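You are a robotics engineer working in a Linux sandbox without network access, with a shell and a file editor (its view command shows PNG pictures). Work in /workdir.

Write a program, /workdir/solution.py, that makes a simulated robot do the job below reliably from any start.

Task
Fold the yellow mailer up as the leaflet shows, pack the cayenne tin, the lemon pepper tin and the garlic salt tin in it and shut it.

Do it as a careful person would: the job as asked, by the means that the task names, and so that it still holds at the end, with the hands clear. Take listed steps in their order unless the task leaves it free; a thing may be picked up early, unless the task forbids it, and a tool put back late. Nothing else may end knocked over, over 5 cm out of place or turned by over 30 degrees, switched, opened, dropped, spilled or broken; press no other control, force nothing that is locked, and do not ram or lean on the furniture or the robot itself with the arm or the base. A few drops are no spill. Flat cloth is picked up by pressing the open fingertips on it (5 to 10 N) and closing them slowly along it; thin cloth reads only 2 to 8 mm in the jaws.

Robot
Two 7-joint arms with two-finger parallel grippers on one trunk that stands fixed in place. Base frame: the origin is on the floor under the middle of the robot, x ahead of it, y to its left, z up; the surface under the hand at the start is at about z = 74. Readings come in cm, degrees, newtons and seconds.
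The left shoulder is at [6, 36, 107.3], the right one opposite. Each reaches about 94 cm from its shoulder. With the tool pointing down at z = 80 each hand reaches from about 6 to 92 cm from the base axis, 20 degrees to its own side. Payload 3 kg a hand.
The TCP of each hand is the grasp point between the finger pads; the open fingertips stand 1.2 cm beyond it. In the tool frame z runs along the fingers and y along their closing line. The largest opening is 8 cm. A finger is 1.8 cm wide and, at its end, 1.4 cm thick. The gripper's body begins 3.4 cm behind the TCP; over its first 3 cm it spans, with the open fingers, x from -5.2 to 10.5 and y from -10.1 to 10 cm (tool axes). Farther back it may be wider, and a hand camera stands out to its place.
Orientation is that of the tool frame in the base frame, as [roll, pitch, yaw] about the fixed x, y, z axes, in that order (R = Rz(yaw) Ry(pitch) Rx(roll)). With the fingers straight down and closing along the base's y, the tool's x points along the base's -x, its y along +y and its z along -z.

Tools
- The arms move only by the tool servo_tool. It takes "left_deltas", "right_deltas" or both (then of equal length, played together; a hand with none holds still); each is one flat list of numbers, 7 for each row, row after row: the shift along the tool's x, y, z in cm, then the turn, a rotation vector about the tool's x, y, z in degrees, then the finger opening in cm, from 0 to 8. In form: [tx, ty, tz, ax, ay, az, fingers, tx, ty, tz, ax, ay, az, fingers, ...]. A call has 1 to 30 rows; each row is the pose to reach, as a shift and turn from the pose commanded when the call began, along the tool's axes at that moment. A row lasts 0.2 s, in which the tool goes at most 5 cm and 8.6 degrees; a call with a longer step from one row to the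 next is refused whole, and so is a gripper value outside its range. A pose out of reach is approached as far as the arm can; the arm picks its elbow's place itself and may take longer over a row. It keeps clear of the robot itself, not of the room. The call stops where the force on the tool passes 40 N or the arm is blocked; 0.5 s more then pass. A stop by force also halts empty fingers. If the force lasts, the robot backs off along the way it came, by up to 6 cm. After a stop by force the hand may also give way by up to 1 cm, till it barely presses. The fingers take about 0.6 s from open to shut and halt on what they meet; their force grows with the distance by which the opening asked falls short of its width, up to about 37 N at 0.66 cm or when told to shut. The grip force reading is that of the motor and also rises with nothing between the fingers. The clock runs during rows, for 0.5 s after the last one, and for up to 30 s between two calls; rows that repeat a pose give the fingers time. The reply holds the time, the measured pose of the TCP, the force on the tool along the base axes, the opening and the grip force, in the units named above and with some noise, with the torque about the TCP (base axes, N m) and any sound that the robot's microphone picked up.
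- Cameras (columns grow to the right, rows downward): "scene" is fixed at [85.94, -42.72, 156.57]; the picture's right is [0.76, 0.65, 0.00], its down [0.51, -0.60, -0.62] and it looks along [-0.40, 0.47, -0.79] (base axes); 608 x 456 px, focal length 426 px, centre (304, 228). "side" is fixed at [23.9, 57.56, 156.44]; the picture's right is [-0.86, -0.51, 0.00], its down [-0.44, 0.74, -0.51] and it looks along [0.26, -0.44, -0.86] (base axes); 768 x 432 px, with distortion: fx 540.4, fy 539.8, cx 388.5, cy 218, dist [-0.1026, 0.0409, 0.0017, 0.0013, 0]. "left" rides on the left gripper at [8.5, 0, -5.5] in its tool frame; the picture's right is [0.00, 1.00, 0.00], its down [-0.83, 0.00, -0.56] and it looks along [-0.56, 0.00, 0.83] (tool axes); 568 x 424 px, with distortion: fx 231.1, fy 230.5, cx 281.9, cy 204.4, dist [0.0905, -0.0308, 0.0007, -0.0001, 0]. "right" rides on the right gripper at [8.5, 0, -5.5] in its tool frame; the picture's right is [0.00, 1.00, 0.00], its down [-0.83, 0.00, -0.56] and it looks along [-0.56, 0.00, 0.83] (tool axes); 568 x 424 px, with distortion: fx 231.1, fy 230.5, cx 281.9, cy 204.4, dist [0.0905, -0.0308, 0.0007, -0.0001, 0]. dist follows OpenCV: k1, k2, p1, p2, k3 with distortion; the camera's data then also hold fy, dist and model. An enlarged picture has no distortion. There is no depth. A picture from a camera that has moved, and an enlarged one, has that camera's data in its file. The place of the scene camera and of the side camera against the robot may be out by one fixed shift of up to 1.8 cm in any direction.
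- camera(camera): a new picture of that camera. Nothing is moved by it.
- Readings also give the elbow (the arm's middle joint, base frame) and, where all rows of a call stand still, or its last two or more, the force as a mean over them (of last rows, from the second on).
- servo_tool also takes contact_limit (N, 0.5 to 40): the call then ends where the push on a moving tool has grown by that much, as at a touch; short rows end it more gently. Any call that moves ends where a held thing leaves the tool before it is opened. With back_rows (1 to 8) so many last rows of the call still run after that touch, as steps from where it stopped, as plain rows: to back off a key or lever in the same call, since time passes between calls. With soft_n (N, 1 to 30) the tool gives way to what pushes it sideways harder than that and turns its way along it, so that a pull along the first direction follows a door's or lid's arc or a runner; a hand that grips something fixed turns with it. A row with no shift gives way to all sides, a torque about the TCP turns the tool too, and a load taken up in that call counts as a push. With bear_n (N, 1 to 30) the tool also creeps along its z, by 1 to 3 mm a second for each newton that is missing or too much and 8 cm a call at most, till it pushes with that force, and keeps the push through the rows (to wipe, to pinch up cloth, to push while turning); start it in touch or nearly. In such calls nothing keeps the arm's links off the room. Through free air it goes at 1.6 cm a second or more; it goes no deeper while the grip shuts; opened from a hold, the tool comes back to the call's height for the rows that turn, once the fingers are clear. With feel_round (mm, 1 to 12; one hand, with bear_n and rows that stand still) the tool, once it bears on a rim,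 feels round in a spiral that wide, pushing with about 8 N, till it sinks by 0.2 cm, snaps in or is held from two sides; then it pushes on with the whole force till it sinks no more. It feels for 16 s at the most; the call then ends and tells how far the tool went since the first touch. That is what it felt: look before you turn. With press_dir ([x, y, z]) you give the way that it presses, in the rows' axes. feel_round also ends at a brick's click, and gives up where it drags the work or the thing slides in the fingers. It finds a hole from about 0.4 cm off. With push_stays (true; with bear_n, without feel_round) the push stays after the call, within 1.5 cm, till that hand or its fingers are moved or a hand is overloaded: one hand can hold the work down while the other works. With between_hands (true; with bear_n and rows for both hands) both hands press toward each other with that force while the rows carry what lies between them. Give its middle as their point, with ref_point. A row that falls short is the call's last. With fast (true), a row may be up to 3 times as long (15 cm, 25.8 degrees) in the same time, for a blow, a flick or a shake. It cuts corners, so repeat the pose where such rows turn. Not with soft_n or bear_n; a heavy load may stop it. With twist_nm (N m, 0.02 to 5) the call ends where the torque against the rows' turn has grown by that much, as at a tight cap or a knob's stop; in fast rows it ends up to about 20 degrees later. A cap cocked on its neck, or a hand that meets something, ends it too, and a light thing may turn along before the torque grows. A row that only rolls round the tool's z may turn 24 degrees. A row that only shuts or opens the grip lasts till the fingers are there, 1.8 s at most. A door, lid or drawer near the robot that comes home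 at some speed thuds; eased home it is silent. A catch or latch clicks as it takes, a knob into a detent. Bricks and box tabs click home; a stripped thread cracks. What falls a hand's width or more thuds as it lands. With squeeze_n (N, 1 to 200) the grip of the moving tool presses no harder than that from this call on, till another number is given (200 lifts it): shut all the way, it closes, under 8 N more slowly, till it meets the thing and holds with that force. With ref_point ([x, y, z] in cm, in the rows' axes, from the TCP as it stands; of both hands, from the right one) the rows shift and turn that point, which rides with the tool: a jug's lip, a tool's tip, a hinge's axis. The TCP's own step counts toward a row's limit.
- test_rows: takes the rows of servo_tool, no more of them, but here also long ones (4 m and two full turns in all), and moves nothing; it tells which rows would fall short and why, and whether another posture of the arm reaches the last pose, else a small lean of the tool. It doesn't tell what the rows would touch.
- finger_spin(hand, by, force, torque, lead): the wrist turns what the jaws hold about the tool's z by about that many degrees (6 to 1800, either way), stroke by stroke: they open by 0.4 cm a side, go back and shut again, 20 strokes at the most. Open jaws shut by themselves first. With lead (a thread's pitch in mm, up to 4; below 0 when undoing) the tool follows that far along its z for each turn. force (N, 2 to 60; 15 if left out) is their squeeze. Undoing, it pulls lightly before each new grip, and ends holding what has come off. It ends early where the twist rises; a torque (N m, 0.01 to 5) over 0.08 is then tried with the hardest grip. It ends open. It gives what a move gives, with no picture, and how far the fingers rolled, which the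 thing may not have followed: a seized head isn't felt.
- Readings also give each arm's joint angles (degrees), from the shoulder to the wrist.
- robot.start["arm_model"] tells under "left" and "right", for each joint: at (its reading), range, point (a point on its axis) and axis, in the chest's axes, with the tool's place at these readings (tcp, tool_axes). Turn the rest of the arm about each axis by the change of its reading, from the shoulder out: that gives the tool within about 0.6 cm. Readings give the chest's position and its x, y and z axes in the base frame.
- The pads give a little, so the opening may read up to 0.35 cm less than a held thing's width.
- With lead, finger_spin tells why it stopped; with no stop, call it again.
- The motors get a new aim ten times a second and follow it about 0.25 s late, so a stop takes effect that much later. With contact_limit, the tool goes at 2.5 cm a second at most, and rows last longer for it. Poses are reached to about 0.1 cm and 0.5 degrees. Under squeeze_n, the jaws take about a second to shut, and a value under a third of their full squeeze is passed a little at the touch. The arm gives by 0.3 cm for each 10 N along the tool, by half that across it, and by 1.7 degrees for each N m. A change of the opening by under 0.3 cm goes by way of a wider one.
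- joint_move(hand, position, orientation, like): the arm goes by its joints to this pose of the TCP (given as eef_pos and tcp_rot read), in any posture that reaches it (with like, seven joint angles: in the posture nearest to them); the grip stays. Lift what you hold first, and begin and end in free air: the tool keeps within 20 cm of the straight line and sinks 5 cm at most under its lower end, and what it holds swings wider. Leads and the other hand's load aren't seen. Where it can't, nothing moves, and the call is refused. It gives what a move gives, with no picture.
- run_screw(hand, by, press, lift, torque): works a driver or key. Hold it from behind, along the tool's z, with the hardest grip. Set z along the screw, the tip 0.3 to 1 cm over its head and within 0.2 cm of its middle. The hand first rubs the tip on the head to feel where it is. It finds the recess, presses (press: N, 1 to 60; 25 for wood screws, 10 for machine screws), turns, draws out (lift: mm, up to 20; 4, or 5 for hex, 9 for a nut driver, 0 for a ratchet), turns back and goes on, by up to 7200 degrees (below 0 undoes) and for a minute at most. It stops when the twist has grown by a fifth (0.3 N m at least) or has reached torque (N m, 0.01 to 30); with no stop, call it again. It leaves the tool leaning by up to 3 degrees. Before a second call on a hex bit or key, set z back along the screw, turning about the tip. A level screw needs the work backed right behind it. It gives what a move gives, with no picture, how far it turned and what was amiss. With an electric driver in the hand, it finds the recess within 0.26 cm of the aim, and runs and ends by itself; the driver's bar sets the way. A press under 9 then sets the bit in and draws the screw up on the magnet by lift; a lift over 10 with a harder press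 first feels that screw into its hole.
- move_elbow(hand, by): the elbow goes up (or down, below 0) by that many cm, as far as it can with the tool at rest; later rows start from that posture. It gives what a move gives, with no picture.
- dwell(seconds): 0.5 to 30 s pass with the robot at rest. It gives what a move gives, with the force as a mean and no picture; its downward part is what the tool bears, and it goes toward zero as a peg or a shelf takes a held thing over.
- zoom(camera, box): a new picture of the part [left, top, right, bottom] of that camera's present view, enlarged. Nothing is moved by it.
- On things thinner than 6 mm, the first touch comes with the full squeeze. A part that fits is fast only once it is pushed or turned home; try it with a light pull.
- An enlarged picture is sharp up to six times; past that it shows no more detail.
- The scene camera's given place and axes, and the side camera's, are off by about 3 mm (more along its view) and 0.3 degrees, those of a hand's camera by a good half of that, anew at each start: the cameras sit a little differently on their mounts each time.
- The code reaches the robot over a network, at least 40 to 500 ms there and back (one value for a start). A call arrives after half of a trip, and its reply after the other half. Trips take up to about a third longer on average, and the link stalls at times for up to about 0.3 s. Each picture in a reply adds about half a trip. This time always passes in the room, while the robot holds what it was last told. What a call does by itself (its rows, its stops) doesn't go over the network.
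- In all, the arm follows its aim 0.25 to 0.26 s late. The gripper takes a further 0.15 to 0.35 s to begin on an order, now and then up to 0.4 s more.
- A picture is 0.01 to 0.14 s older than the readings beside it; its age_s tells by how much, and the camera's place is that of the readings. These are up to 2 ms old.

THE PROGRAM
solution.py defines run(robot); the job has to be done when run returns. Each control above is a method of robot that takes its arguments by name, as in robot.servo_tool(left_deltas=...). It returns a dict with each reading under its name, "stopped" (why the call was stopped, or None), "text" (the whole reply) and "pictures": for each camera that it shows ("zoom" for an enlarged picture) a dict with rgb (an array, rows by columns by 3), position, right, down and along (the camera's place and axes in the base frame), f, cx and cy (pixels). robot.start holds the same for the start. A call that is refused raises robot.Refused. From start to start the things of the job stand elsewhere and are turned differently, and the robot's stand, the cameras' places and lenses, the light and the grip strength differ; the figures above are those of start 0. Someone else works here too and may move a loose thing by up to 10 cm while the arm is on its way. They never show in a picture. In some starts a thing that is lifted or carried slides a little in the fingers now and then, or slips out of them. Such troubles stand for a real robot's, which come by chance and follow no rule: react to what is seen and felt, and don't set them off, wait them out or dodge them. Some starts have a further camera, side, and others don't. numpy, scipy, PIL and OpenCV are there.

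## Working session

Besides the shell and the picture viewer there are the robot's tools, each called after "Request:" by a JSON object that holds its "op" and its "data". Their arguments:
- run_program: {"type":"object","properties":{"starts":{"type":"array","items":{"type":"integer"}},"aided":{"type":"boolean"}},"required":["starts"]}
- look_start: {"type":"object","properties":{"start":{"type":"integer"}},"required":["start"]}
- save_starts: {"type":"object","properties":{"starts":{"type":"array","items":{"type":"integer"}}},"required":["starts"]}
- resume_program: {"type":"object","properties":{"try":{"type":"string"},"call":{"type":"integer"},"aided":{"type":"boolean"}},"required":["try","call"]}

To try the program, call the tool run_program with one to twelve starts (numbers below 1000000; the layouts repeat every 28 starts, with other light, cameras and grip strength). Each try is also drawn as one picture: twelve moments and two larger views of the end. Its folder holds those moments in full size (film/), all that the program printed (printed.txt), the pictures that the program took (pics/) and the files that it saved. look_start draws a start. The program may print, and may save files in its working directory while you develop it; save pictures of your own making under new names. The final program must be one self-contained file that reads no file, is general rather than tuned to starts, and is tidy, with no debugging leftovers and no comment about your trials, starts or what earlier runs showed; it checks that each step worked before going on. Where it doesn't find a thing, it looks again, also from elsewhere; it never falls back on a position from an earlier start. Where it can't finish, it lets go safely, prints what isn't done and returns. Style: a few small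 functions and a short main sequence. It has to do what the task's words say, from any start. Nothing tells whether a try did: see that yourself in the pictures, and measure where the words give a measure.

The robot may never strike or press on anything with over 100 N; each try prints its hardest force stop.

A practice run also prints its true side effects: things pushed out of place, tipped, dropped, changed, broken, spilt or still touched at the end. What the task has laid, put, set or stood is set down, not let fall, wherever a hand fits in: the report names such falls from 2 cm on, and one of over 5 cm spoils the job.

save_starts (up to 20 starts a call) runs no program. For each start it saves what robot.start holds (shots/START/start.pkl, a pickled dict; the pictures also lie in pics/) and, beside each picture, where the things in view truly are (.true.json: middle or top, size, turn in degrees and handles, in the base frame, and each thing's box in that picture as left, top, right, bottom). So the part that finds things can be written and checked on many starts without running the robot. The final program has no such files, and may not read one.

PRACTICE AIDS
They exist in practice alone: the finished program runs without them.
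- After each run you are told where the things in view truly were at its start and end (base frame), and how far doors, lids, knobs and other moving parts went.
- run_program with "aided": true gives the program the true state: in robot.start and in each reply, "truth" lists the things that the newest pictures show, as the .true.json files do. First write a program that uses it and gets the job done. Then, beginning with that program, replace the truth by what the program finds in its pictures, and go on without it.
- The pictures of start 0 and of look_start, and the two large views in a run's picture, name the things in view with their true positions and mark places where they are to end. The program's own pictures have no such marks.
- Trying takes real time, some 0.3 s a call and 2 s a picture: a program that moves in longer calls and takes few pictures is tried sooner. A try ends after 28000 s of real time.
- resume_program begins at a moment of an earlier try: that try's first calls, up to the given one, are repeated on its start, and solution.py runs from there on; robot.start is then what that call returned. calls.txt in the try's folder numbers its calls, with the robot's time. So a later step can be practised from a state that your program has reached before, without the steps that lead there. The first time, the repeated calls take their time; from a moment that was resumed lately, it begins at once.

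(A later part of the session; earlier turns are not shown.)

```bash
cd /workdir; sed -n 431,850p solution.py
```

```text
    lines = at[:, None] + steps[:, None] * normal[:, None]
    likeness, contrast = sample(view.likeness, lines), sample(view.contrast, lines)
    fall = np.roll(contrast, 4, 1) - np.roll(contrast, -4, 1)
    rim = (np.roll(likeness, 12, 1) > 0.3) & (np.roll(likeness, -12, 1) < -0.3)
    fall *= rim & (np.abs(steps) < np.minimum(reach * scale + 1, 20)[:, None])
    found = fall.max(1) > 4
    pixels = at + steps[fall.argmax(1), None] * normal
    return points[found], pixels[found], (normal / scale[:, None])[found]


def misses(view, pose, points, pixels, normals):
    return ((view.pixels(placed(pose, points)) - pixels) * normals).sum(1)


def refine(view, model, pose):
    """The best pose near this one, and how many samples hold it in its weakest direction."""
    for reach in (0.8, 0.5, 0.3):
        matches = match(view, model, pose, reach)
        if len(matches[0]) < 12:
            return pose, 0
        fit = least_squares(lambda p: misses(view, p, *matches), pose, loss='cauchy', f_scale=reach / 4)
        pose = fit.x
    good = [part[np.abs(fit.fun) < 0.15] for part in matches]
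    radius = min(np.hypot(*model[:, 0, :2].T).mean(), 10)
    slopes = np.array([misses(view, pose + nudge, *good) - misses(view, pose, *good)
                       for nudge in np.diag([0.1, 0.1, 6 / radius])]) * 10
    return pose, np.linalg.eigvalsh(slopes @ slopes.T)[0]


def locate(view, model, guess, reach=12, turn=32, least=6):
    """The model's pose in this view, or None if it is not seen well enough."""
    pose, firmness = refine(view, model, guess)
    if firmness < 3 * least:
        rough = search(view, model, guess, reach, turn, 1 if reach < 15 else 2)
        other = refine(view, model, search(view, model, rough, 2, 6, 0.5))
        pose, firmness = max((pose, firmness), other, key=lambda fit: fit[1])
    return vec(*pose[:2], wrap(pose[2])) if firmness >= least else None


SIDE_WALL = np.concatenate([flat_edges((14.5, -5.25), (15.7, -5.25)), flat_edges((15.7, 5.25), (14.5, 5.25)),
                            flat_edges((16.5, -4.85), (22.15, -4.6), (22.15, -1.1)),
                            flat_edges((22.15, 1.1), (22.15, 4.6), (16.5, 4.85))])
FRONT_WALL = np.concatenate([flat_edges((1.3, -11.05), (9.5, -11.05)),
                             flat_edges((9.6, -10.8), (11.8, -10.7), (14.25, -9.25), (14.25, -5.6))])
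LID = np.concatenate([flat_edges((14.25, 5.6), (14.25, 9.25), (11.8, 10.7)),
                      flat_edges((10.5, 12), (12.3, 13.5), (13.7, 15.3), (13.7, 18.6), (8.72, 20.4)),
                      flat_edges((8.3, 21.1), (8.3, 24.3)), flat_edges((6.3, 26.3), (0, 26.3))])
BLANK = both_sides(SIDE_WALL, FRONT_WALL, LID)
FRONT_FOOT = edges(((0, -5.27, 0.05), (9.5, -5.27, 0.05), (0, 1, 1)))
HEM = edges(((9.94, -5.2, 0.05), (9.94, 5.2, 0.05), (-1, 0, 1)), ((9.85, -5.2, 6.02), (9.85, 5.2, 6.02), (-1, 0, -1)),
            ((9.96, -5.25, 0.3), (9.96, -5.25, 6), (-1, 1, 0)), ((9.96, 5.25, 0.3), (9.96, 5.25, 6), (-1, -1, 0)))
BACK_UP = both_sides(SIDE_WALL, FRONT_WALL)
BOTH_UP = both_sides(SIDE_WALL, FRONT_FOOT)
ONE_HEM = np.concatenate([both_sides(FRONT_FOOT), on_side(LEFT, HEM), on_side(RIGHT, SIDE_WALL)])
BOX = both_sides(FRONT_FOOT, HEM)
LEAFLET = flat_edges((0, 20.5), (0, -20.5))
FRONT_NOTCH = np.array([(14.25, -5.2), (1, 0), (0, -1)])
BACK_NOTCHES = np.array([[(14.25, 5.2), (1, 0), (0, 1)], [(8.3, 20.55), (1, 0), (0.34, 0.94)]])
NOTCH_PAIRS = [(FRONT_NOTCH * [side, 1], notch * [-side, 1])[::order]
               for notch in BACK_NOTCHES for side in NAME for order in (1, -1)]


# ---------------------------------------------------------------- the flat blank

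def look(arm, model):
    """Find the mailer with this hand's camera, from higher up if need be."""
    rig = arm.rig
    for rise in (0, 6, 8):
        if rise:
            arm.shift(rise * Z)
        pose = locate(arm.view(), model, rig.pose)
        if pose is not None:
            moved, rig.pose = apart(pose, rig.pose), pose
            return moved
    raise Failed('the mailer is not to be seen')


def overlook(rig):
    """Hold both hands high, and find the flat blank anywhere in front of them."""
    for x, y in ((42, 22), (40, 10), (48, 32)):
        rig.move({rig.left: [to((x, y, 37), hand(180), 8)], rig.right: [to((44, -24, 30), hand(180), 8)]},
                 frame=ROOM)
        view = rig.left.view()
        pose = locate(view, BLANK, vec(52, 18, 0), reach=24, turn=180, least=15)
        if pose is not None:
            rig.pose = pose
            return view
    raise Failed('the flat mailer is not to be seen')


class Site:
    """What is round the mailer, and from that the places to work at."""

    def __init__(self, rig):
        view = overlook(rig)
        x, y = np.meshgrid(np.arange(15.0, 95), np.arange(-45.0, 60))
        table = placed(ROOM, np.stack([x, y, 0 * x], -1))
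        off_table = view.for_colour('wood').at(table)[y[:, 0] > 0].mean(0) < -0.3
        self.edge = x[0][off_table & (x[0] < rig.pose[0] - 5)].max(initial=25)
        foot = search(view.for_colour('pale'), LEAFLET, vec(rig.pose[0] + 24, 22, 0), 18, 24, 1)
        leaflet = placed(foot, LEAFLET[:, 0])
        teal = np.max([v.at(table + 0.8 * Z) for v in (view.for_colour('teal'), rig.right.view('teal'))], 0)
        board = table[(cv2.blur(teal, (2, 2)) > 0.7) & (x > self.edge) & (y < rig.pose[1])]
        self.things = np.concatenate([leaflet, board])
        self.far = leaflet[(leaflet[:, 1] > 8) & (leaflet[:, 1] < 40), 0].min(initial=foot[0])
        self.side = max(22, board[:, 1].max(initial=-9) + 23)
        ahead = min(max(self.edge + 12, 50), self.far - 26)
        self.lid_left = vec(ahead, self.side - max(ahead - 42, 0) / 4, -18)

    def lid_away(self, y):
        return vec(max(min(50, self.far - 19), self.edge + 9), self.side + y, -90)


def notch_tip(pose, notch, play):
    """Where the shut fingertips sit in a notch of the blank's outline, `play` off its two edges."""
    point, normals = notch[0], notch[1:]
    axes = turned(Z, -pose[2]) @ hand(180)
    offsets = [np.abs(normal @ axes[:2, :2]) @ [0.9, 1.4] + play for normal in normals]
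    return placed(pose, (*point + np.linalg.solve(normals, offsets), 0)) - TABLE * Z


def notches_free(site, pose, notches):
    tips = {side: notch_tip(pose, notch, 0.5) for side, notch in zip(NAME, notches)}
    return tips[LEFT][1] > tips[RIGHT][1] + 16 and all(
        31 < np.hypot(*(tip - SHOULDER[side])[:2]) < 78.5 and tip[0] > site.edge - 5
        and np.hypot(*(site.things - tip).T[:2]).min() > 3.5 for side, tip in tips.items())


def way_to(pose, goal):
    """Poses that first slide the blank to where it can turn freely, then turn it there."""
    pivot = 4 * Y
    start, end = placed(pose, pivot), placed(goal, pivot)
    change = wrap(goal[2] - pose[2])
    slide = [(place, pose[2]) for place in np.linspace(start, end, 2 + int(np.linalg.norm(end - start) / 2))]
    spin = [(end, pose[2] + part) for part in np.linspace(0, change, 2 + int(abs(change) / 6))[1:]]
    return [vec(*(place - turned(Z, yaw) @ pivot)[:2], yaw) for place, yaw in slide + spin]


def slide_blank(rig, site):
    """Set a fingertip of each hand in opposite notches, and lead the blank as far as they can."""
    way = way_to(rig.pose, site.lid_left)
    free = lambda pair: next((i for i, p in enumerate(way) if not notches_free(site, p, pair)), len(way))
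    pair = max(NOTCH_PAIRS, key=free)
    way = way[:free(pair)]
    if len(way) < 2:
        raise Failed('there is no room to take hold of the flat mailer')

    def go(stations, **options):
        return rig.move({arm: [to(notch_tip(pose, notch, play) + height * Z, hand(180), 0)
                               for pose, play, height in stations]
                         for arm, notch in zip(rig.arms.values(), pair)}, frame=ROOM, **options)

    go([(way[0], 0.9, 16), (way[0], 0.9, 1.5)])
    if go([(way[0], 0.9, 0.17)], step=0.2, hold=1, contact_limit=6):
        go([(pose, 0.25, 0.17) for pose in way] + [(way[-1], 0.5, 0.17)], step=0.6, contact_limit=12)
    rig.move({arm: [to(arm.tip + 10 * Z)] for arm in rig.arms.values()})


def bring_lid_left(rig, site):
    for slides in range(14):
        off, slack = rig.pose - site.lid_left, max(slides / 3, 1)
        if np.hypot(*off[:2]) < 1.8 * min(slack, 2) and abs(off[2]) < 7 * min(slack, 2):
            return
        slide_blank(rig, site)
        overlook(rig)
    raise Failed('the flat mailer would not go to its place')


def calibrate(rig):
    """Look at the flat blank from three sides with both hands, and work out how the cameras sit."""
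    sightings = []
    for left, right in ((to((-6, 14, 22), hand(190)), to((-4, -13, 19), hand(190))),
                        (to((2, 17, 19), hand(30)), to((2, -12, 22), hand(-10))),
                        (to((0, 24, 17), hand(90)), to((-1, -7, 15), hand(-93, 10)))):
        rig.move({rig.left: [left], rig.right: [right]})
        for k, arm in enumerate(rig.arms.values()):
            view = arm.view()
            pose = locate(view, BLANK, rig.pose)
            if pose is None or apart(pose, rig.pose) > 1.5:
                return False
            sightings.append((k, view, match(view, BLANK, pose, 0.4)))

    def errors(unknowns):
        for k, view, _ in sightings:
            view.fix = unknowns[3:].reshape(2, 6)[k]
        return np.concatenate([misses(view, unknowns[:3], *matches) for _, view, matches in sightings]
                              + [0.5 * unknowns[3:]])

    best = least_squares(errors, np.r_[rig.pose, np.zeros(12)], loss='soft_l1', f_scale=0.1).x
    rig.pose, rig.left.fix, rig.right.fix = np.split(best, [3, 9])
    return True


# ---------------------------------------------------------------- holding the mailer

def wall_grip(side, rock=0, lean=90, wall=None):
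    """The grip on the front wall, with the mailer rocked back on its back crease by `rock`."""
    crease = BACK_CREASE + 10.3 * ray(-Y, rock) + 6.5 * side * X
    return to(crease + 3.7 * ray(-Y, lean if wall is None else wall),
              tilted(hand(90 - 90 * side, 24), -90, 90 - lean))


def hem_grip(side):
    return to(vec(9.48 * side, -2, 3.8), hand(-90, 25))


def perch(arm):
    """Wait beside the mailer, with a view of its front and of this side."""
    arm.go(to((15 * arm.side, -8, 17), hand(-90 + 55 * arm.side), 8))


def pinch(arm, grip, opening, approach=7):
    """Come in along the fingers and shut them; tell whether there is card between them."""
    tip, axes, _ = grip
    arm.go(to(tip - approach * axes[:, 2], axes, opening))
    return arm.go(to(tip), step=2) and 0.12 < arm.grip(0) < 1.4


def let_go(arm):
    arm.go(to(arm.aimed[0] + 0.05 * Z, opening=3), hold=3)
    arm.back_out(7)


def take_hold(arm, grip, model):
    """Take the mailer in this grip and press it to the table; the other hand lets go of it."""
    other = arm.rig.arms[-arm.side]
    for _ in range(3):
        if pinch(arm, grip, 3.5):
            if other.push:
                let_go(other)
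                perch(other)
            arm.press(8)
            return
        let_go(arm)
        perch(arm)
        look(arm, model)
    raise Failed('the mailer could not be taken hold of')


def carry(holder, goal):
    """Slide the held mailer over the table to the pose `goal`."""
    rig = holder.rig
    tip, axes = holder.aimed
    change = vec(*(goal - rig.pose)[:2], wrap(goal[2] - rig.pose[2]))
    poses = [rig.pose + share * change for share in np.linspace(0, 1, 3 + int(abs(change[2]) / 6))]
    holder.go(*[to(placed(pose, tip) + (0.1 - TABLE) * Z, turned(Z, pose[2]) @ axes) for pose in poses],
              frame=ROOM, step=2)
    rig.pose = goal
    holder.press(8)


def bring(holder, goal, grip, model):
    """Carry the mailer to `goal` and see that it is there, still held as it should be."""
    other = holder.rig.arms[-holder.side]
    for _ in range(4):
        carry(holder, goal)
        perch(other)
        look(other, model)
        if holder.width < 0.12 or np.linalg.norm(holder.tip - grip[0]) > 1.2:
            let_go(holder)
            look(other, model)
            take_hold(holder, grip, model)
        if apart(holder.rig.pose, goal) < 2:
            return
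    raise Failed('the mailer would not come along')


# ---------------------------------------------------------------- back and front walls

def poke(crease, outward, angle, radius, lean):
    """The fingertips against the outside of a panel that stands at this angle."""
    normal, axes = ray(outward, angle - 90), hand(heading(outward), lean)
    return to(crease + radius * ray(outward, angle) + 0.14 * normal + corner(axes, normal), axes)


def prop(crease, outward, angle, radius, lean, depth):
    """The fingers' side under a panel's free edge, with their tips `depth` past that edge."""
    axes = hand(heading(outward), lean)
    edge = crease + radius * ray(outward, angle) + 0.14 * ray(outward, angle - 90)
    return to(edge + 0.9 * axes[:, 0] + depth * axes[:, 2], axes)


def pin_blank(rig):
    """Press the blank's floor down with the right hand; tell whether it lay where it was seen."""
    rig.move({rig.left: [to((0, 27.8, 12), hand(90), 4)], rig.right: [to((-1, -2, 12), hand(-93, 24), 6)]})
    if look(rig.left, BLANK) > 1:
        return False
    rig.right.go(to((-1, -2, 1.3)))
    rig.right.press(13)
    return look(rig.left, BLANK) < 1


def curl_lid(arm):
    """Lift the tuck flap's edge by friction, so that it keeps a gap for a finger."""
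    def rim(angle):
        radius = 21.15 - 0.015 * angle - 0.0016 * max(angle - 16, 0) ** 2
        return radius * ray(Y, angle) + 0.14 * ray(Y, angle - 90)

    arm.go(to((0, 27.8, 0.8)))
    arm.go(to((0, 27.5, 0.03)), step=0.2)
    for _ in range(12):
        arm.shift(-0.07 * Y, hold=1)
        if arm.force[1] > 5:
            break
    start = arm.aimed[0] - rim(0)
    arm.go(*[to(start + rim(angle)) for angle in np.linspace(0, 31, 9)[1:]], hold=8)
    arm.go(to(arm.aimed[0] + 2.5 * Y), to((0, 28.5, 5), hand(90, 20)), to((0, 28.5, 0.6)),
           to((0, 27.1, 0.6)), step=2)


def crease_back(arm):
    """Raise the lid from under its edge, then bend the back wall well past upright."""
    def under_lid(wall, lid, radius, lean):
        return poke(BACK_CREASE + 5.91 * ray(Y, wall), Y, wall + lid, radius, lean)

    arm.go(*[prop(BACK_CREASE, Y, angle, 21.35, lean, depth) for angle, lean, depth in (
        (7, 27, 1.4), (10, 35, 2), (15, 42, 2.3), (22, 48, 2.3), (30, 50, 2.3), (45, 50, 2.3))],
           *[under_lid(wall, 28, 12.5, 50) for wall in (35, 55, 80)], under_lid(72, 24, 8, 45),
           to((0, 12, 7)), to((0, 11, 4.2), hand(90, 42)), step=1.5)
    arm.go(*[poke(BACK_CREASE, Y, *place) for place in (
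        (72, 5.2, 42), (90, 5.4, 44), (105, 5.3, 44), (122, 5.1, 42), (138, 4.7, 38), (149, 4.4, 35))], step=0.7)
    for _ in range(8):
        if heading((arm.tip - BACK_CREASE)[1:]) > 142.3 or np.linalg.norm(arm.force) > 22:
            break
        arm.shift(-0.2 * ray(Y, 70), hold=1)
    arm.rig.dwell(6)
    resisted = np.linalg.norm(arm.force) > 2.5
    arm.go(*[poke(BACK_CREASE, Y, angle, 4.6, lean) for angle, lean in (
        (140, 35), (130, 38), (110, 43), (90, 43), (70, 42))],
           to((0, 20, 6)), to((0, 24, 24), hand(90, 10), 0), step=2)
    return resisted


def fold_back_wall(rig, site):
    for _ in range(5):
        bring_lid_left(rig, site)
        done = calibrate(rig) and pin_blank(rig)
        if done:
            curl_lid(rig.left)
            done = crease_back(rig.left)
        rig.right.go(to(rig.right.tip + Z), to((-1, -14, 12), hand(-93, 15)), step=2)
        if done:
            return
        overlook(rig)
    raise Failed('the back wall would not fold')


def fold_front_wall(rig):
    """Rock the mailer back by its lid, take the raised front wall and bend it down on its crease."""
    left, right = rig.left, rig.right

    def lid(angle, radius, lean):
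        return to(BACK_CREASE + radius * ray(Y, angle), tilted(hand(180), 90, lean))

    for _ in range(4):
        look(right, BACK_UP)
        tip, axes, _ = lid(62, 18.6, 40)
        left.go(to(tip - 7 * axes[:, 2], axes, 8))
        if look(right, BACK_UP) > 1:
            continue
        left.go(to(tip), to(opening=3.5), hold=2)
        left.go(lid(52, 18.6, 42), lid(40, 18.6, 44), lid(26, 18.8, 44), lid(12, 19.3, 42), step=1)
        held = pinch(right, wall_grip(RIGHT, 38, 58, wall=38), 8, approach=8)
        if not held:
            let_go(right)
            right.go(to((-1, -14, 12), hand(-93, 15)))
        left.go(to(opening=8), to(left.aimed[0] + [0, 4, 4]), to((0, 30, 22), hand(180)))
        if held:
            right.go(*[wall_grip(RIGHT, rock, lean) for rock, lean in (
                (32, 58), (22, 62), (12, 68), (4, 75), (0, 82), (0, 90), (0, 98))], step=0.7, turn=3, hold=8)
            right.go(wall_grip(RIGHT), turn=2)
            return
    raise Failed('the front wall would not fold')


# ---------------------------------------------------------------- ears and side walls

def ear_point(side, end, angle, axes):
    """The fingertips on the outside of the ear at the front (-1) or back (1) end."""
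    wall, radius, height = (90, 3.3, 3.2) if end < 0 else (
        84, np.interp(angle, [50, 110], [3.9, 2.9]), np.interp(angle, [30, 90], [3.0, 2.6]))
    up, inward = ray(end * Y, wall), ray(end * Y, wall + 90)
    normal = side * sin(angle) * X - cos(angle) * inward
    point = (vec(9.5 * side, 5.15 * end, 0.14) + radius * (side * cos(angle) * X + sin(angle) * inward)
             + 0.14 * normal + corner(axes, normal))
    return point + up * (height - point[2]) / up[2]


def fold_ears(arm):
    side = arm.side
    for end, most, lean, roll, gap in ((-1, 144, 20, 0, 0.9), (1, 150, 29, 8, 1.9 if side == LEFT else 1.6)):
        axes = tilted(hand(-90 + 45 * side, lean), 90 - 45 * side, roll)
        start = ear_point(side, end, 0, axes) + end * gap * Y
        beside = start + 4 * side * X
        arm.go(to(beside + 8 * Z * (end < 0), axes, 0), to(beside), to(start))
        arm.go(*[to(ear_point(side, end, angle, axes)) for angle in np.linspace(0, most, 16)], step=1, hold=2)
        arm.go(*[to(ear_point(side, end, angle, axes)) for angle in range(most, 60, -20)],
               to((17 * side, 0, 3.2)), step=1)


def stand_back_wall(arm):
    """Press on the folded back ear's slanted corner, which draws the back wall upright."""
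    def over(wall):
        return BACK_CREASE + vec(10.2 * arm.side, -0.9, 0) + 4.75 * ray(Y, wall) + 3.55 * ray(Y, wall + 90)

    arm.go(to((17 * arm.side, 1, 8)), to(over(68) + 1.2 * Z, hand(-90), 0))
    arm.go(*[to(over(wall)) for wall in (76, 82, 89)], step=0.3, hold=2)
    arm.shift(vec(0, -0.7, 2), step=1)


def raise_side(arm):
    """Tip the mailer so that a finger gets under this side wall, push it up, and see that it rose."""
    rig, outward = arm.rig, arm.side * X
    holder, crease = rig.arms[-arm.side], vec(9.82 * arm.side, -2, 0.14)
    tip, axes = holder.aimed

    def tipped(angle):
        roll = turned(Y, -arm.side * angle)
        return to(roll @ (tip + 14.3 * outward) - 14.3 * outward + 0.2 * Z, roll @ axes)
```

```bash
cd /workdir; sed -n 851,1232p solution.py
```

```text
    arm.go(to(vec(0, -2.5, 8) + 27 * outward, hand(heading(outward), 32), 0))
    rig.move({holder: [tipped(13)], arm: [to(vec(0, -2, 5.2) + 26 * outward)]}, turn=3)
    arm.shift(-5 * outward, step=1)
    rig.move({holder: [tipped(0)], arm: [prop(crease, outward, 36, 12.25, 35, 2)]}, turn=2)
    holder.press(9)
    arm.go(prop(crease, outward, 45, 12.2, 48, 2.2),
           *[poke(crease, outward, angle, 11, 45) for angle in (45, 55, 68)], step=1)
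    return arm.view().at(placed(rig.pose, on_side(arm.side, grid((14.5, 17), (-4, 4), 0.3)))).mean() < 0.3


def roll_hem(arm):
    """Open the fingers astride the raised wall, and roll its inner half over the ears."""
    outward = arm.side * X

    def astride(point, normal, lean, opening, share=1):
        axes = tilted(hand(heading(outward) - 90 * share * arm.side), heading(outward), lean)
        across = ray(outward, -lean)
        offset = (opening / 2 + 0.7 + 0.7 * np.clip(4 * across @ normal, -1, 1)) * across
        return to(point + (offset if opening else corner(axes, normal)), axes, opening)

    def on_inner(angle):
        normal = ray(outward, angle)
        return (vec(0, -1, 6.06) + 9.82 * outward + 0.68 * ray(outward, 90 + angle / 2)
                + 4.1 * ray(outward, 90 + angle) + 0.14 * normal), normal

    def pinched(angle):
        point, normal = on_inner(angle)
        lean = 0.28 * (180 - angle)
        return astride(point, normal, lean, (10 - point @ outward) / cos(lean))

    normal = ray(outward, -20)
    point = vec(0, -1, 0.14) + 9.82 * outward + 10.8 * ray(outward, 70) + 0.14 * normal
    arm.go(*[astride(point, normal, lean, 0, share) for share, lean in ((0.33, 40), (0.66, 35), (1, 30))])
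    arm.go(*[astride(point, normal, 30, opening) for opening in (1.5, 3, 4.5, 6)], step=0.4)
    arm.go(*[astride(*on_inner(angle), lean, opening) for angle, lean, opening in (
        (-10, 30, 6), (0, 30, 6), (20, 30, 6), (40, 30, 6), (60, 30, 5.6), (75, 28, 5.6), (90, 25, 5.6))], step=1)
    arm.go(*[pinched(angle) for angle in (105, 120, 135, 148)], step=0.4)


def latch_hem(arm):
    """Bear on the rolled wall with the palm, work it down, and pinch its tab into the slot."""
    def at(u, z, opening=None):
        return to((u * arm.side, -1, z), hand(-90), opening)

    clicks = arm.rig.clicks
    for _ in range(5):
        arm.go(at(8.45, 2.3, 3.1), step=0.3, hold=2)
        arm.go(to(), hold=10, bear_n=25)
        for _ in range(9):
            if arm.tip[2] < 1.62:
                break
            arm.go(*[to(opening=opening) for opening in 4 * (4.5, 4.5, 4.5, 3.1, 3.1, 3.1)], bear_n=25)
        arm.go(at(8.5, 2.2, 3.1))
        arm.go(at(9.1, 2.25, 1.9), at(9.5, 2.35, 0), step=0.2, hold=4, squeeze_n=200)
        arm.go(to(), hold=3, squeeze_n=10)
        arm.go(to(), hold=24, bear_n=25)
        arm.go(at(9.5, 2.1))
        latched = arm.width < 1.2 and arm.rig.clicks > clicks
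        arm.grip(2.5, squeeze_n=200)
        if latched:
            arm.go(at(9.5, 9), step=1)
            return
    raise Failed(f'the {arm.name} inner wall did not latch')


def fold_side(arm, model):
    for _ in range(3):
        fold_ears(arm)
        if arm.side == LEFT:
            stand_back_wall(arm)
        if raise_side(arm):
            roll_hem(arm)
            latch_hem(arm)
            return
        arm.back_out(6)
        perch(arm)
        look(arm, model)
    raise Failed(f'the {arm.name} side wall would not rise')


# ---------------------------------------------------------------- the lid's flaps

def on_lid(back, u, along, off):
    """A point `along` the open lid and `off` its inside, with the lid `back` from upright."""
    return BACK_CREASE + 5.91 * ray(Y, 84) + u * X + along * ray(Y, 90 - back) + off * ray(Y, 180 - back)


def fold_wing(arm, back, pushed):
    """Sweep the wing over onto the lid, press it there till the lid leans far back, and see that it stays up."""
    def at(u, along, off, back=back):
        return to(on_lid(back, u * arm.side, along, off), hand(-90 + 70 * arm.side, 40), 0)

    flat = [[on_lid(back, u * arm.side, along, 0) for u in (11, 12, 13) for along in (3.5, 4.5, 5.5)]]
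    for _ in range(3):
        arm.go(at(19, 5, 2), at(17.5, 4.2, -2), at(14.2, 4.2, -2))
        arm.go(at(13.5, 4.2, 1), at(12.3, 4.3, 3.5), at(10, 4.5, 5), at(7.5, 4.5, 4.4), at(6, 4.5, 2.2),
               at(5.5, 4.5, 1.3), step=0.8)
        arm.go(at(5.5, 4.5, 1.3, pushed), step=0.4, hold=2)
        arm.go(at(6, 4.5, 2.6, pushed - 6), at(7.5, 4.5, 4.4, 50), at(12, 5, 5, 45), at(17, 6, 5), step=1.2)
        arm.go(to((15 * arm.side, 6, 21), hand(-90 + 55 * arm.side)))
        if arm.view().at(placed(arm.rig.pose, flat)).mean() < 0.3:
            return
    raise Failed(f'the {arm.name} wing would not fold')


def fold_tuck(arm):
    def at(back, tuck):
        return to(on_lid(back, 4.5 * arm.side, 9.96 + 2.4 * cos(tuck), 2.4 * sin(tuck)),
                  tilted(hand(90 - 90 * arm.side), 90, back - tuck))

    arm.go(to((16 * arm.side, 8, 24)))
    for back in (42, 32, 52):
        if pinch(arm, to(at(back, 0)[0], at(back, 25)[1]), 7, approach=5):
            arm.go(at(50, 45), at(58, 70), at(62, 95), step=0.8, turn=5, hold=3)
            arm.go(at(54, 72), at(45, 55), turn=5)
            arm.grip(4)
            arm.back_out(6)
            return
        let_go(arm)
    raise Failed('the tuck flap could not be taken hold of')


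def fetch_box(rig, goal):
    """Take the box by its right wall and bring it there."""
    take_hold(rig.right, hem_grip(RIGHT), BOX)
    bring(rig.right, goal, hem_grip(RIGHT), BOX)


def fold_mailer(rig, site):
    left, right = rig.left, rig.right
    fold_back_wall(rig, site)
    fold_front_wall(rig)
    bring(right, site.lid_away(2), wall_grip(RIGHT), BOTH_UP)
    fold_side(left, BOTH_UP)
    left.go(to((-14, -5, 12)))
    take_hold(left, wall_grip(LEFT), ONE_HEM)
    bring(left, site.lid_away(7), wall_grip(LEFT), ONE_HEM)
    fold_side(right, ONE_HEM)
    fold_wing(right, 37, 60.5)
    perch(right)
    fetch_box(rig, site.lid_away(0))
    fold_wing(left, 42, 57.5)
    fold_tuck(left)
    let_go(right)


# ---------------------------------------------------------------- packing

def tin_edges(height):
    return flat_edges((3.9, 2.45), (-3.9, 2.45), (-3.9, -2.45), (3.9, -2.45), (3.9, 2.45), height=height)


def spot_tin(rig, site, colour):
    """The rough pose of the tin of this colour, seen from high up; None if it is not seen."""
    points = grid((site.edge + 1, 88), (-50, site.side + 20), 2)
    rig.right.go(to((*rig.right.tip[:2], max(rig.right.tip[2], 18))))
    for place in ((44, -20, 28), (42, 2, 30), (58, -20, 28)):
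        rig.right.stand_square(place)
        view = rig.right.view(colour)
        share = cv2.blur(np.maximum(view.at(placed(ROOM, points)), 0), (13, 13))
        if share.max() > 0.2:
            x, y, _ = points.reshape(-1, 3)[share.argmax()]
            return search(view, tin_edges(2), vec(x, y, 0), 2.5, 90, 0.5)
    return None


def facing_robot(tin):
    """The same tin pose, with its x axis pointing where the right hand's camera has room."""
    return vec(*tin[:2], wrap(2 * (tin[2] + 150)) / 2 - 150)


def reaching(tin):
    """Tool axes over the tin, and by how much they must lean to the shoulder for the arm to reach it."""
    shoulder = seen_from(tin, SHOULDER[RIGHT])
    for lean in range(0, 31, 3):
        axes = tilted(hand(180 * (lean > 12 and shoulder[0] > 0)), heading(shoulder * [1, 0.15, 0]), lean)
        if np.linalg.norm(Z - 22 * axes[:, 2] - shoulder) < 78.5:
            break
    return axes, lean


def sight_tin(arm, tin, colour):
    """The tin's pose from close above, and the height of what it lies on; None if it is not there."""
    for _ in range(3):
        tin = facing_robot(tin)
        axes, _ = reaching(tin)
        arm.go(to(-12 * axes[:, 2], axes, 7), frame=tin)
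        view = arm.view(colour)
        floor = 0.8 * (view.for_colour('teal').at(placed(tin, grid((-5, 5.1), (-4, 4.1), 0.8))).max(0).mean() > 0.3)
        before, tin = tin, locate(view, tin_edges(floor + 1.6), tin, reach=8, turn=90, least=4)
        if tin is None:
            return None
        if np.hypot(*(tin - before)[:2]) < 1.5:
            break
    return facing_robot(tin), floor


def pick_tin(arm, tin, colour):
    """Take the tin by its long sides and lift it a little; tell whether it is held."""
    sighting = sight_tin(arm, tin, colour)
    if sighting is None:
        return False
    tin, floor = sighting
    axes, lean = reaching(tin)
    arm.go(to((0, 0, 5), axes), frame=tin)
    if not arm.go(to((0, 0, floor + 0.7 + lean / 100)), frame=tin, step=0.5, contact_limit=5):
        arm.shift(0.4 * Z)
    return 4.4 < arm.grip(0) < 5.3 and arm.go(to((0, 0, 4.6)), frame=tin, carrying=True) and arm.width > 4.4


def set_aside(arm, site):
    """Set the held tin down where the upright hand can take it, clear of the box."""
    if arm.go(to((25, -3, 4.6)), to((25, -3, 2.8)), frame=site.lid_away(0), carrying=True):
        arm.shift(-2 * Z, step=0.3, contact_limit=5)


def watch_box(rig):
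    """Look at the open box from its left, out of the right hand's way."""
    rig.left.go(to((-24, -7, 19), hand(-150, 10), 8))
    return look(rig.left, BOX)


def keep_box_at(rig, goal):
    watch_box(rig)
    if apart(rig.pose, goal) > 3.5:
        fetch_box(rig, goal)
        let_go(rig.right)
        watch_box(rig)


def slid_by(arm, colour):
    """How far the held tin has slid towards the camera, which sees the foot of its lid's near end."""
    tip, axes = arm.measured()
    held = vec(*tip[:2], heading(axes[:, 0]))
    seen = locate(arm.view(colour), tin_edges(tip[2] - TABLE + 0.9), held, reach=3, turn=0, least=2)
    return 0 if seen is None else np.clip((seen - held)[:2] @ axes[:2, 0] - 0.4, -1.5, 1.5)


def stow_tin(rig, slot, colour):
    """Carry the held tin low to the box, lift it over the wall and set it down in its slot."""
    arm = rig.right
    if not arm.go(to((22, 0.4, 4.6), hand(-90)), carrying=True):
        return False
    watch_box(rig)
    v = 0.4 + slid_by(arm, colour)
    axes, tip = tilted(hand(-90), 90 + 90 * slot, 19 * abs(slot)), vec(5.2 * slot, v, 1.95 if slot else 2.3)
    above = to((4.2 * slot, v, 9.5), axes)
    if not arm.go(to((20, v, 4.6)), to((17, v, 9.5)), above, to(tip + [-0.3 * slot, 0, 4]), carrying=True):
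        return False
    for nudge in (0, 0.3, -0.3, 0):
        arm.go(to(tip + [nudge - 0.3 * slot, 0, 2]), to(tip + nudge * X), step=0.5, contact_limit=6)
        if arm.tip[2] < tip[2] + 0.25:
            break
    arm.grip(5.4)
    arm.go(to(arm.aimed[0] + [-0.6 * slot, 0, 1.5]), above, step=1.5)
    return True


def in_box(rig, colour):
    """Look down into the box: does the tin of this colour lie in it?"""
    rig.right.go(to((2, 1, 14), hand(-90, -8), 7))
    inside = rig.right.view(colour).at(placed(rig.pose, grid((-8.5, 8.6), (-4.5, 4.6), 1.9)))
    return (inside > 0.3).sum() * 0.25 > 3


def pack_tin(rig, site, name, colour, slot):
    arm = rig.right
    for _ in range(10):
        keep_box_at(rig, site.lid_away(0))
        tin = spot_tin(rig, site, colour)
        if tin is None:
            if in_box(rig, colour):
                return
            raise Failed(f'the {name} tin is not to be seen')
        u, v, _ = np.abs(seen_from(rig.pose, placed(tin, (0, 0, 0))))
        inside = u < 9 and v < 5
        too_close = u < 20.5 and v < 15 and not inside
        if too_close:
            keep_box_at(rig, site.lid_away(10))
        if not inside and pick_tin(arm, tin, colour):
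            if too_close or arm.aim[1][2, 2] > -cos(2):
                set_aside(arm, site)
            else:
                inside = stow_tin(rig, slot, colour)
        if inside and in_box(rig, colour):
            return
        arm.grip(7)
        arm.go(to((*arm.tip[:2], max(arm.tip[2], 14))))
    raise Failed(f'the {name} tin could not be packed')


# ---------------------------------------------------------------- shutting

def lid_point(angle, along):
    """A point on the lid's outside, with the lid `angle` up from shut."""
    return BACK_CREASE + 5.91 * ray(Y, 89) + along * ray(-Y, angle) + 0.14 * ray(-Y, angle + 90)


def hold_down(rig):
    """Lay both fingertips, nearly level, on the right wall's rim, out of the lid's way, and press."""
    arm, axes = rig.right, hand(180, -82)
    rim = vec(9.5, -0.3, 6.2) + 0.9 * axes[:, 0]
    arm.go(to((18, -0.3, 18), hand(-90), 6.5), to((17, -0.3, 15), tilted(hand(-135), 0, 41)))
    for _ in range(4):
        arm.go(to(rim + [5, 0, 4], axes))
        watch_box(rig)
        arm.go(to(rim + 2 * Z))
        if watch_box(rig) < 0.6:
            arm.go(to(rim + 0.4 * Z))
            arm.press(22)
            if watch_box(rig) < 0.8:
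                return
    raise Failed('the box could not be held down')


def swing_lid(arm):
    """Push the lid forward from behind, then turn the hand so that it can open along the lid."""
    def behind(angle, axes, along, u=-3, gap=0):
        normal = ray(-Y, angle + 90)
        return to(lid_point(angle, along) + gap * normal + corner(axes, normal) + u * X, axes, 0)

    axes = hand(-90, -14)
    start = behind(128, axes, 9.6, gap=1.5)[0] + Y
    arm.go(to((-20, 0, 27)), to((-8, 8, 27), axes, 0), to(start + 10 * Z), to(start))
    arm.go(*[behind(angle, axes, 9) for angle in (120, 105, 90, 70, 55, 42)], step=0.8)
    arm.go(*[behind(42, tilted(hand(camera), 90, lean), along, u) for camera, lean, along, u in (
        (-90, 30, 8.2, -3), (-90, 42, 7.4, -3), (-135, 42, 7, -1.5), (-180, 42, 7, 1))], step=0.8, turn=7)


def tuck_in(arm):
    """With one finger on the lid, bend the tuck flap under with the other and press the lid home."""
    def on_top(angle, along, lean, opening):
        across = ray(Y, lean)
        back = opening / 2 + 0.7 - 0.7 * np.clip((angle + lean) / 10, -1, 1)
        return to(lid_point(angle, along) - back * across + X, tilted(hand(180), -90, lean), opening)

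    def astride(angle, bend, down, along):
        flap = (lid_point(angle, 9.96) - 0.14 * ray(-Y, angle + 90) + down * ray(-Y, angle - bend)
                + 0.14 * ray(-Y, angle - bend + 90))
        span = lid_point(angle, along) - flap
        return on_top(angle, along, heading(span[1:]), np.linalg.norm(span))

    arm.go(*[on_top(42, 6.5, -44, opening) for opening in (1.5, 3, 4.5, 6, 6.6)], step=0.5)
    for place in ((42, 45, 3.8, 6.5), (42, 60, 3.7, 6.4), (42, 75, 3.6, 6.2), (41, 90, 3.4, 5.9),
                  (40, 102, 3.3, 5.6), (37, 110, 3.2, 5.2), (31, 110, 3.1, 4.6), (26, 108, 2.7, 4.5),
                  (21, 104, 2.1, 4.5), (16, 99, 1.6, 4.5)):
        arm.go(astride(*place), step=0.3, turn=4)
    for angle, along in ((14, 4.7), (6, 5), (0, 5), (-4, 5)):
        arm.go(on_top(angle, along, 0, 6.9), step=0.3)
    arm.shift(4 * Z, step=0.5)


def is_shut(rig):
    rig.left.go(to((-12, 0, 20)))
    rig.right.shift(vec(3, 0, 5), step=1)
    rig.right.go(to((18, -2, 16), tilted(hand(-135), 0, 41)), to((24, -4, 20), hand(-90)))
    rig.dwell(3)
    watch_box(rig)
    far_corner = [[lid_point(angle, along) + u * X for along in (8.5, 9, 9.5) for u in (7.8, 8.3)]
                  for angle in range(9, 130, 4)]
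    return rig.left.view().at(placed(rig.pose, far_corner)).mean(1).max() < 0.3


def shut_lid(rig, site):
    keep_box_at(rig, site.lid_away(0))
    for _ in range(4):
        hold_down(rig)
        try:
            swing_lid(rig.left)
            tuck_in(rig.left)
        except Failed:
            rig.left.back_out(6)
        if is_shut(rig):
            return
    raise Failed('the lid would not stay shut')


# ---------------------------------------------------------------- the job

TINS = (('cayenne', 'red', RIGHT), ('lemon pepper', 'green', LEFT), ('garlic salt', 'blue', 0))
```

Request:
{"op": "run_program", "data": {"starts": [112,113,115,116,118,122,124,125,127,129,130,131]}}

```text
start 112: the program ran to its end; ended at 618 s after 325 calls; force stops 1, the hardest at 40 N; side effects: none; picture: runs/101_start112/film.png
truly, at the start (base frame, cm): yellow mailer middle [40.9, 18.7, 74.1], turned -118.0 degrees; cayenne tin middle [62.7, -19.7, 75.6], turned 156.0 degrees; yellow mailer inside top [41.3, 18.5, 74.3], turned -118.0 degrees; lemon pepper tin middle [58.8, -27.3, 75.6], turned 151.0 degrees; garlic salt tin middle [54.9, -34.8, 75.6], turned 157.0 degrees; small teal board middle [58.8, -27.3, 74.4], turned 153.0 degrees; yellow mailer back wall middle [48.1, 15.0, 74.1], turned to -0.0 degrees (shut 90.0, open 0.0); yellow mailer lid middle [55.1, 11.3, 74.1], turned to -0.0 degrees (shut 90.0, open 0.0); yellow mailer right lid wing middle [50.1, 1.7, 74.1], turned to 0.0 degrees (shut 90.0, open 0.0); yellow mailer right back ear middle [42.5, 4.6, 74.1], turned to 0.0 degrees (shut 90.0, open 0.0); yellow mailer tuck flap middle [61.8, 7.7, 74.1], turned to -0.0 degrees (shut 90.0, open 0.0); yellow mailer left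 lid wing middle [60.2, 20.9, 74.1], turned to 0.0 degrees (shut 90.0, open 0.0); yellow mailer left back ear middle [53.4, 25.4, 74.1], turned to 0.0 degrees (shut 90.0, open 0.0); yellow mailer right outer wall middle [34.9, 7.4, 74.1], turned to -0.0 degrees (shut 90.0, open 0.0); yellow mailer left outer wall middle [46.9, 30.1, 74.1], turned to -0.0 degrees (shut 90.0, open 0.0); yellow mailer right wall top middle [33.4, 4.5, 74.1], turned to -0.0 degrees (shut 90.0, open 0.0)
truly, at the end (base frame, cm): yellow mailer middle [49.2, 21.6, 74.1], turned -89.0 degrees; cayenne tin middle [49.3, 16.2, 75.1], turned -180.0 degrees; yellow mailer inside top [49.6, 21.6, 74.3], turned -89.0 degrees; lemon pepper tin middle [49.8, 26.9, 75.1], turned -180.0 degrees; garlic salt tin middle [49.6, 21.6, 75.1], turned -180.0 degrees; yellow mailer right wall top middle [49.3, 12.1, 80.1], turned to 89.3 degrees (shut 90.0, open 0.0); yellow mailer left wall top middle [49.1, 31.1, 80.1], turned to 86.6 degrees (shut 90.0, open 0.0); yellow mailer right front ear middle [46.1, 12.1, 77.2], turned to 89.5 degrees (shut 90.0, open 0.0); yellow mailer left front ear middle [45.9, 31.1, 77.2], turned to 89.4 degrees (shut 90.0, open 0.0); yellow mailer right outer wall middle [49.3, 11.8, 77.1], turned to 89.5 degrees (shut 90.0, open 0.0); yellow mailer right lid wing middle [49.4, 13.0, 77.7], turned to 91.4 degrees (shut 90.0, open 0.0); yellow mailer right inner wall middle [49.3, 12.5, 77.2], turned to 90.0 degrees (shut 90.0, open 0.0); yellow mailer left outer wall middle [49.1, 31.5, 77.1], turned to 89.5 degrees (shut 90.0, open 0.0); yellow mailer left inner wall middle [49.1, 30.8, 77.2], turned to 92.7 degrees (shut 90.0, open 0.0); yellow mailer left lid wing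 middle [49.2, 30.3, 77.7], turned to 90.3 degrees (shut 90.0, open 0.0); yellow mailer left back ear middle [52.0, 31.2, 76.9], turned to 89.5 degrees (shut 90.0, open 0.0)
truly, parts that move: yellow mailer back wall turns from 90 (shut) to 0 (open) degrees: -0 at the start, -0 to 145.6 on the way, 91.3 at the end; yellow mailer lid turns from 90 (shut) to 0 (open) degrees: -0 at the start, -57.5 to 91.4 on the way, 91.3 at the end; yellow mailer right lid wing turns from 90 (shut) to 0 (open) degrees: 0 at the start, 0 to 172 on the way, 91.4 at the end; yellow mailer right back ear turns from 90 (shut) to 0 (open) degrees: 0 at the start, -25.7 to 140 on the way, 89.4 at the end; yellow mailer tuck flap turns from 90 (shut) to 0 (open) degrees: -0 at the start, -0.7 to 114.3 on the way, 88.1 at the end; yellow mailer left lid wing turns from 90 (shut) to 0 (open) degrees: 0 at the start, -1.1 to 165.8 on the way, 90.3 at the end; yellow mailer left back ear turns from 90 (shut) to 0 (open) degrees: 0 at the start, -25.7 to 144.7 on the way, 89.5 at the end; yellow mailer right outer wall turns from 90 (shut) to 0 (open) degrees: -0 at the start, -0 to 90.5 on the way, 89.5 at the end
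The mailer is folded, packed and shut.

start 113: the program ran to its end; ended at 754 s after 336 calls; force stops 0; side effects: none; picture: runs/101_start113/film.png
truly, at the start (base frame, cm): yellow mailer middle [50.5, 23.7, 74.1], turned -121.0 degrees; cayenne tin middle [75.1, -13.7, 75.6], turned 105.0 degrees; yellow mailer inside top [50.9, 23.5, 74.3], turned -121.0 degrees; lemon pepper tin middle [66.8, -15.5, 75.6], turned 100.0 degrees; garlic salt tin middle [58.5, -17.4, 75.6], turned 106.0 degrees; yellow mailer back wall middle [57.5, 19.6, 74.1], turned to -0.0 degrees (shut 90.0, open 0.0); yellow mailer left back ear middle [63.4, 29.7, 74.1], turned to 0.0 degrees (shut 90.0, open 0.0); yellow mailer lid middle [64.3, 15.5, 74.1], turned to -0.0 degrees (shut 90.0, open 0.0); yellow mailer left outer wall middle [57.1, 34.7, 74.1], turned to -0.0 degrees (shut 90.0, open 0.0); yellow mailer left lid wing middle [69.9, 24.8, 74.1], turned to 0.0 degrees (shut 90.0, open 0.0); yellow mailer right back ear middle [51.3, 9.6, 74.1], turned to 0.0 degrees (shut 90.0, open 0.0); yellow mailer left wall top middle [58.8, 37.6, 74.1], turned to -0.0 degrees (shut 90.0, open 0.0); yellow mailer front wall middle [43.6, 27.9, 74.1], turned to 0.0 degrees (shut 90.0, open 0.0); yellow mailer right lid wing middle [58.7, 6.2, 74.1], turned to 0.0 degrees (shut 90.0, open 0.0); yellow mailer right outer wall middle [43.9, 12.8, 74.1], turned to -0.0 degrees (shut 90.0, open 0.0); yellow mailer left front ear middle [49.7, 37.9, 74.1], turned to -0.0 degrees (shut 90.0, open 0.0)
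truly, at the end (base frame, cm): yellow mailer middle [50.1, 21.7, 74.1], turned -90.0 degrees; cayenne tin middle [50.4, 16.2, 75.1], turned -1.0 degrees; lemon pepper tin middle [50.6, 27.0, 75.1], turned -2.0 degrees; garlic salt tin middle [50.3, 21.6, 75.1], turned -1.0 degrees; yellow mailer right wall top middle [50.0, 12.1, 80.0], turned to 93.8 degrees (shut 90.0, open 0.0); yellow mailer left wall top middle [50.1, 31.2, 80.1], turned to 84.5 degrees (shut 90.0, open 0.0); yellow mailer right front ear middle [46.8, 12.2, 77.2], turned to 89.4 degrees (shut 90.0, open 0.0); yellow mailer right outer wall middle [50.0, 11.8, 77.1], turned to 89.5 degrees (shut 90.0, open 0.0); yellow mailer right lid wing middle [50.1, 13.0, 77.7], turned to 91.2 degrees (shut 90.0, open 0.0); yellow mailer left front ear middle [46.9, 31.2, 77.2], turned to 89.4 degrees (shut 90.0, open 0.0); yellow mailer right inner wall middle [50.0, 12.5, 77.1], turned to 85.5 degrees (shut 90.0, open 0.0); yellow mailer left outer wall middle [50.1, 31.5, 77.1], turned to 89.5 degrees (shut 90.0, open 0.0); yellow mailer right back ear middle [52.8, 12.1, 76.9], turned to 89.4 degrees (shut 90.0, open 0.0); yellow mailer left inner wall middle [50.1, 30.8, 77.2], turned to 94.7 degrees (shut 90.0, open 0.0); yellow mailer left lid wing middle [50.2, 30.3, 77.7], turned to 90.6 degrees (shut 90.0, open 0.0); yellow mailer left back ear middle [52.9, 31.2, 76.9], turned to 89.5 degrees (shut 90.0, open 0.0)
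truly, parts that move: yellow mailer back wall turns from 90 (shut) to 0 (open) degrees: -0 at the start, -0.1 to 143.7 on the way, 91.3 at the end; yellow mailer left back ear turns from 90 (shut) to 0 (open) degrees: 0 at the start, -20.3 to 143.9 on the way, 89.5 at the end; yellow mailer lid turns from 90 (shut) to 0 (open) degrees: -0 at the start, -56.8 to 91.1 on the way, 91 at the end; yellow mailer left outer wall turns from 90 (shut) to 0 (open) degrees: -0 at the start, -0 to 90.3 on the way, 89.5 at the end; yellow mailer left lid wing turns from 90 (shut) to 0 (open) degrees: 0 at the start, -1.5 to 162.2 on the way, 90.6 at the end; yellow mailer right back ear turns from 90 (shut) to 0 (open) degrees: 0 at the start, -20.3 to 139.2 on the way, 89.4 at the end; yellow mailer left wall top turns from 90 (shut) to 0 (open) degrees: -0 at the start, -0 to 87.5 on the way, 84.5 at the end; yellow mailer front wall turns from 90 (shut) to 0 (open) degrees: 0 at the start, -0.2 to 97 on the way, 84.7 at the end
The mailer is folded, packed and shut.

start 115: the program ran to its end; ended at 700 s after 313 calls; force stops 0; side effects: none; picture: runs/101_start115/film.png
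truly, at the start (base frame, cm): yellow mailer middle [56.6, 11.5, 74.1], turned -73.0 degrees; cayenne tin middle [50.7, -16.7, 75.6], turned -153.0 degrees; yellow mailer inside top [57.0, 11.6, 74.3], turned -73.0 degrees; lemon pepper tin middle [54.1, -24.5, 75.6], turned -158.0 degrees; garlic salt tin middle [57.5, -32.3, 75.6], turned -152.0 degrees; yellow mailer back wall middle [64.4, 13.9, 74.1], turned to -0.0 degrees (shut 90.0, open 0.0); yellow mailer lid middle [72.0, 16.2, 74.1], turned to -0.0 degrees (shut 90.0, open 0.0); small teal board middle [54.1, -24.5, 74.4], turned -156.0 degrees; yellow mailer left back ear middle [60.8, 25.1, 74.1], turned to 0.0 degrees (shut 90.0, open 0.0); yellow mailer right back ear middle [67.7, 2.6, 74.1], turned to 0.0 degrees (shut 90.0, open 0.0); yellow mailer left lid wing middle [68.8, 26.5, 74.1], turned to 0.0 degrees (shut 90.0, open 0.0); yellow mailer right lid wing middle [75.2, 5.8, 74.1], turned to 0.0 degrees (shut 90.0, open 0.0); yellow mailer left outer wall middle [52.9, 23.7, 74.1], turned to -0.0 degrees (shut 90.0, open 0.0); yellow mailer tuck flap middle [79.2, 18.4, 74.1], turned to -0.0 degrees (shut 90.0, open 0.0); yellow mailer right outer wall middle [60.4, -0.7, 74.1], turned to -0.0 degrees (shut 90.0, open 0.0); yellow mailer front wall middle [48.9, 9.2, 74.1], turned to 0.0 degrees (shut 90.0, open 0.0)
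truly, at the end (base frame, cm): yellow mailer middle [49.7, 21.8, 74.1], turned -90.0 degrees; cayenne tin middle [50.1, 16.6, 75.1], turned 179.0 degrees; yellow mailer inside top [50.1, 21.8, 74.3], turned -90.0 degrees; lemon pepper tin middle [50.2, 26.9, 75.1], turned 180.0 degrees; garlic salt tin middle [50.1, 21.8, 75.1], turned 180.0 degrees; yellow mailer right wall top middle [49.7, 12.3, 80.0], turned to 93.8 degrees (shut 90.0, open 0.0); yellow mailer left wall top middle [49.7, 31.3, 80.1], turned to 87.4 degrees (shut 90.0, open 0.0); yellow mailer right front ear middle [46.6, 12.3, 77.2], turned to 89.4 degrees (shut 90.0, open 0.0); yellow mailer right outer wall middle [49.7, 11.9, 77.1], turned to 89.5 degrees (shut 90.0, open 0.0); yellow mailer left front ear middle [46.5, 31.3, 77.2], turned to 89.4 degrees (shut 90.0, open 0.0); yellow mailer right lid wing middle [49.8, 13.2, 77.7], turned to 93.4 degrees (shut 90.0, open 0.0); yellow mailer right inner wall middle [49.7, 12.7, 77.1], turned to 85.5 degrees (shut 90.0, open 0.0); yellow mailer left outer wall middle [49.7, 31.6, 77.1], turned to 89.5 degrees (shut 90.0, open 0.0); yellow mailer right back ear middle [52.6, 12.3, 76.9], turned to 89.5 degrees (shut 90.0, open 0.0); yellow mailer left inner wall middle [49.7, 30.9, 77.2], turned to 91.9 degrees (shut 90.0, open 0.0); yellow mailer left lid wing middle [49.8, 30.4, 77.7], turned to 93.3 degrees (shut 90.0, open 0.0)
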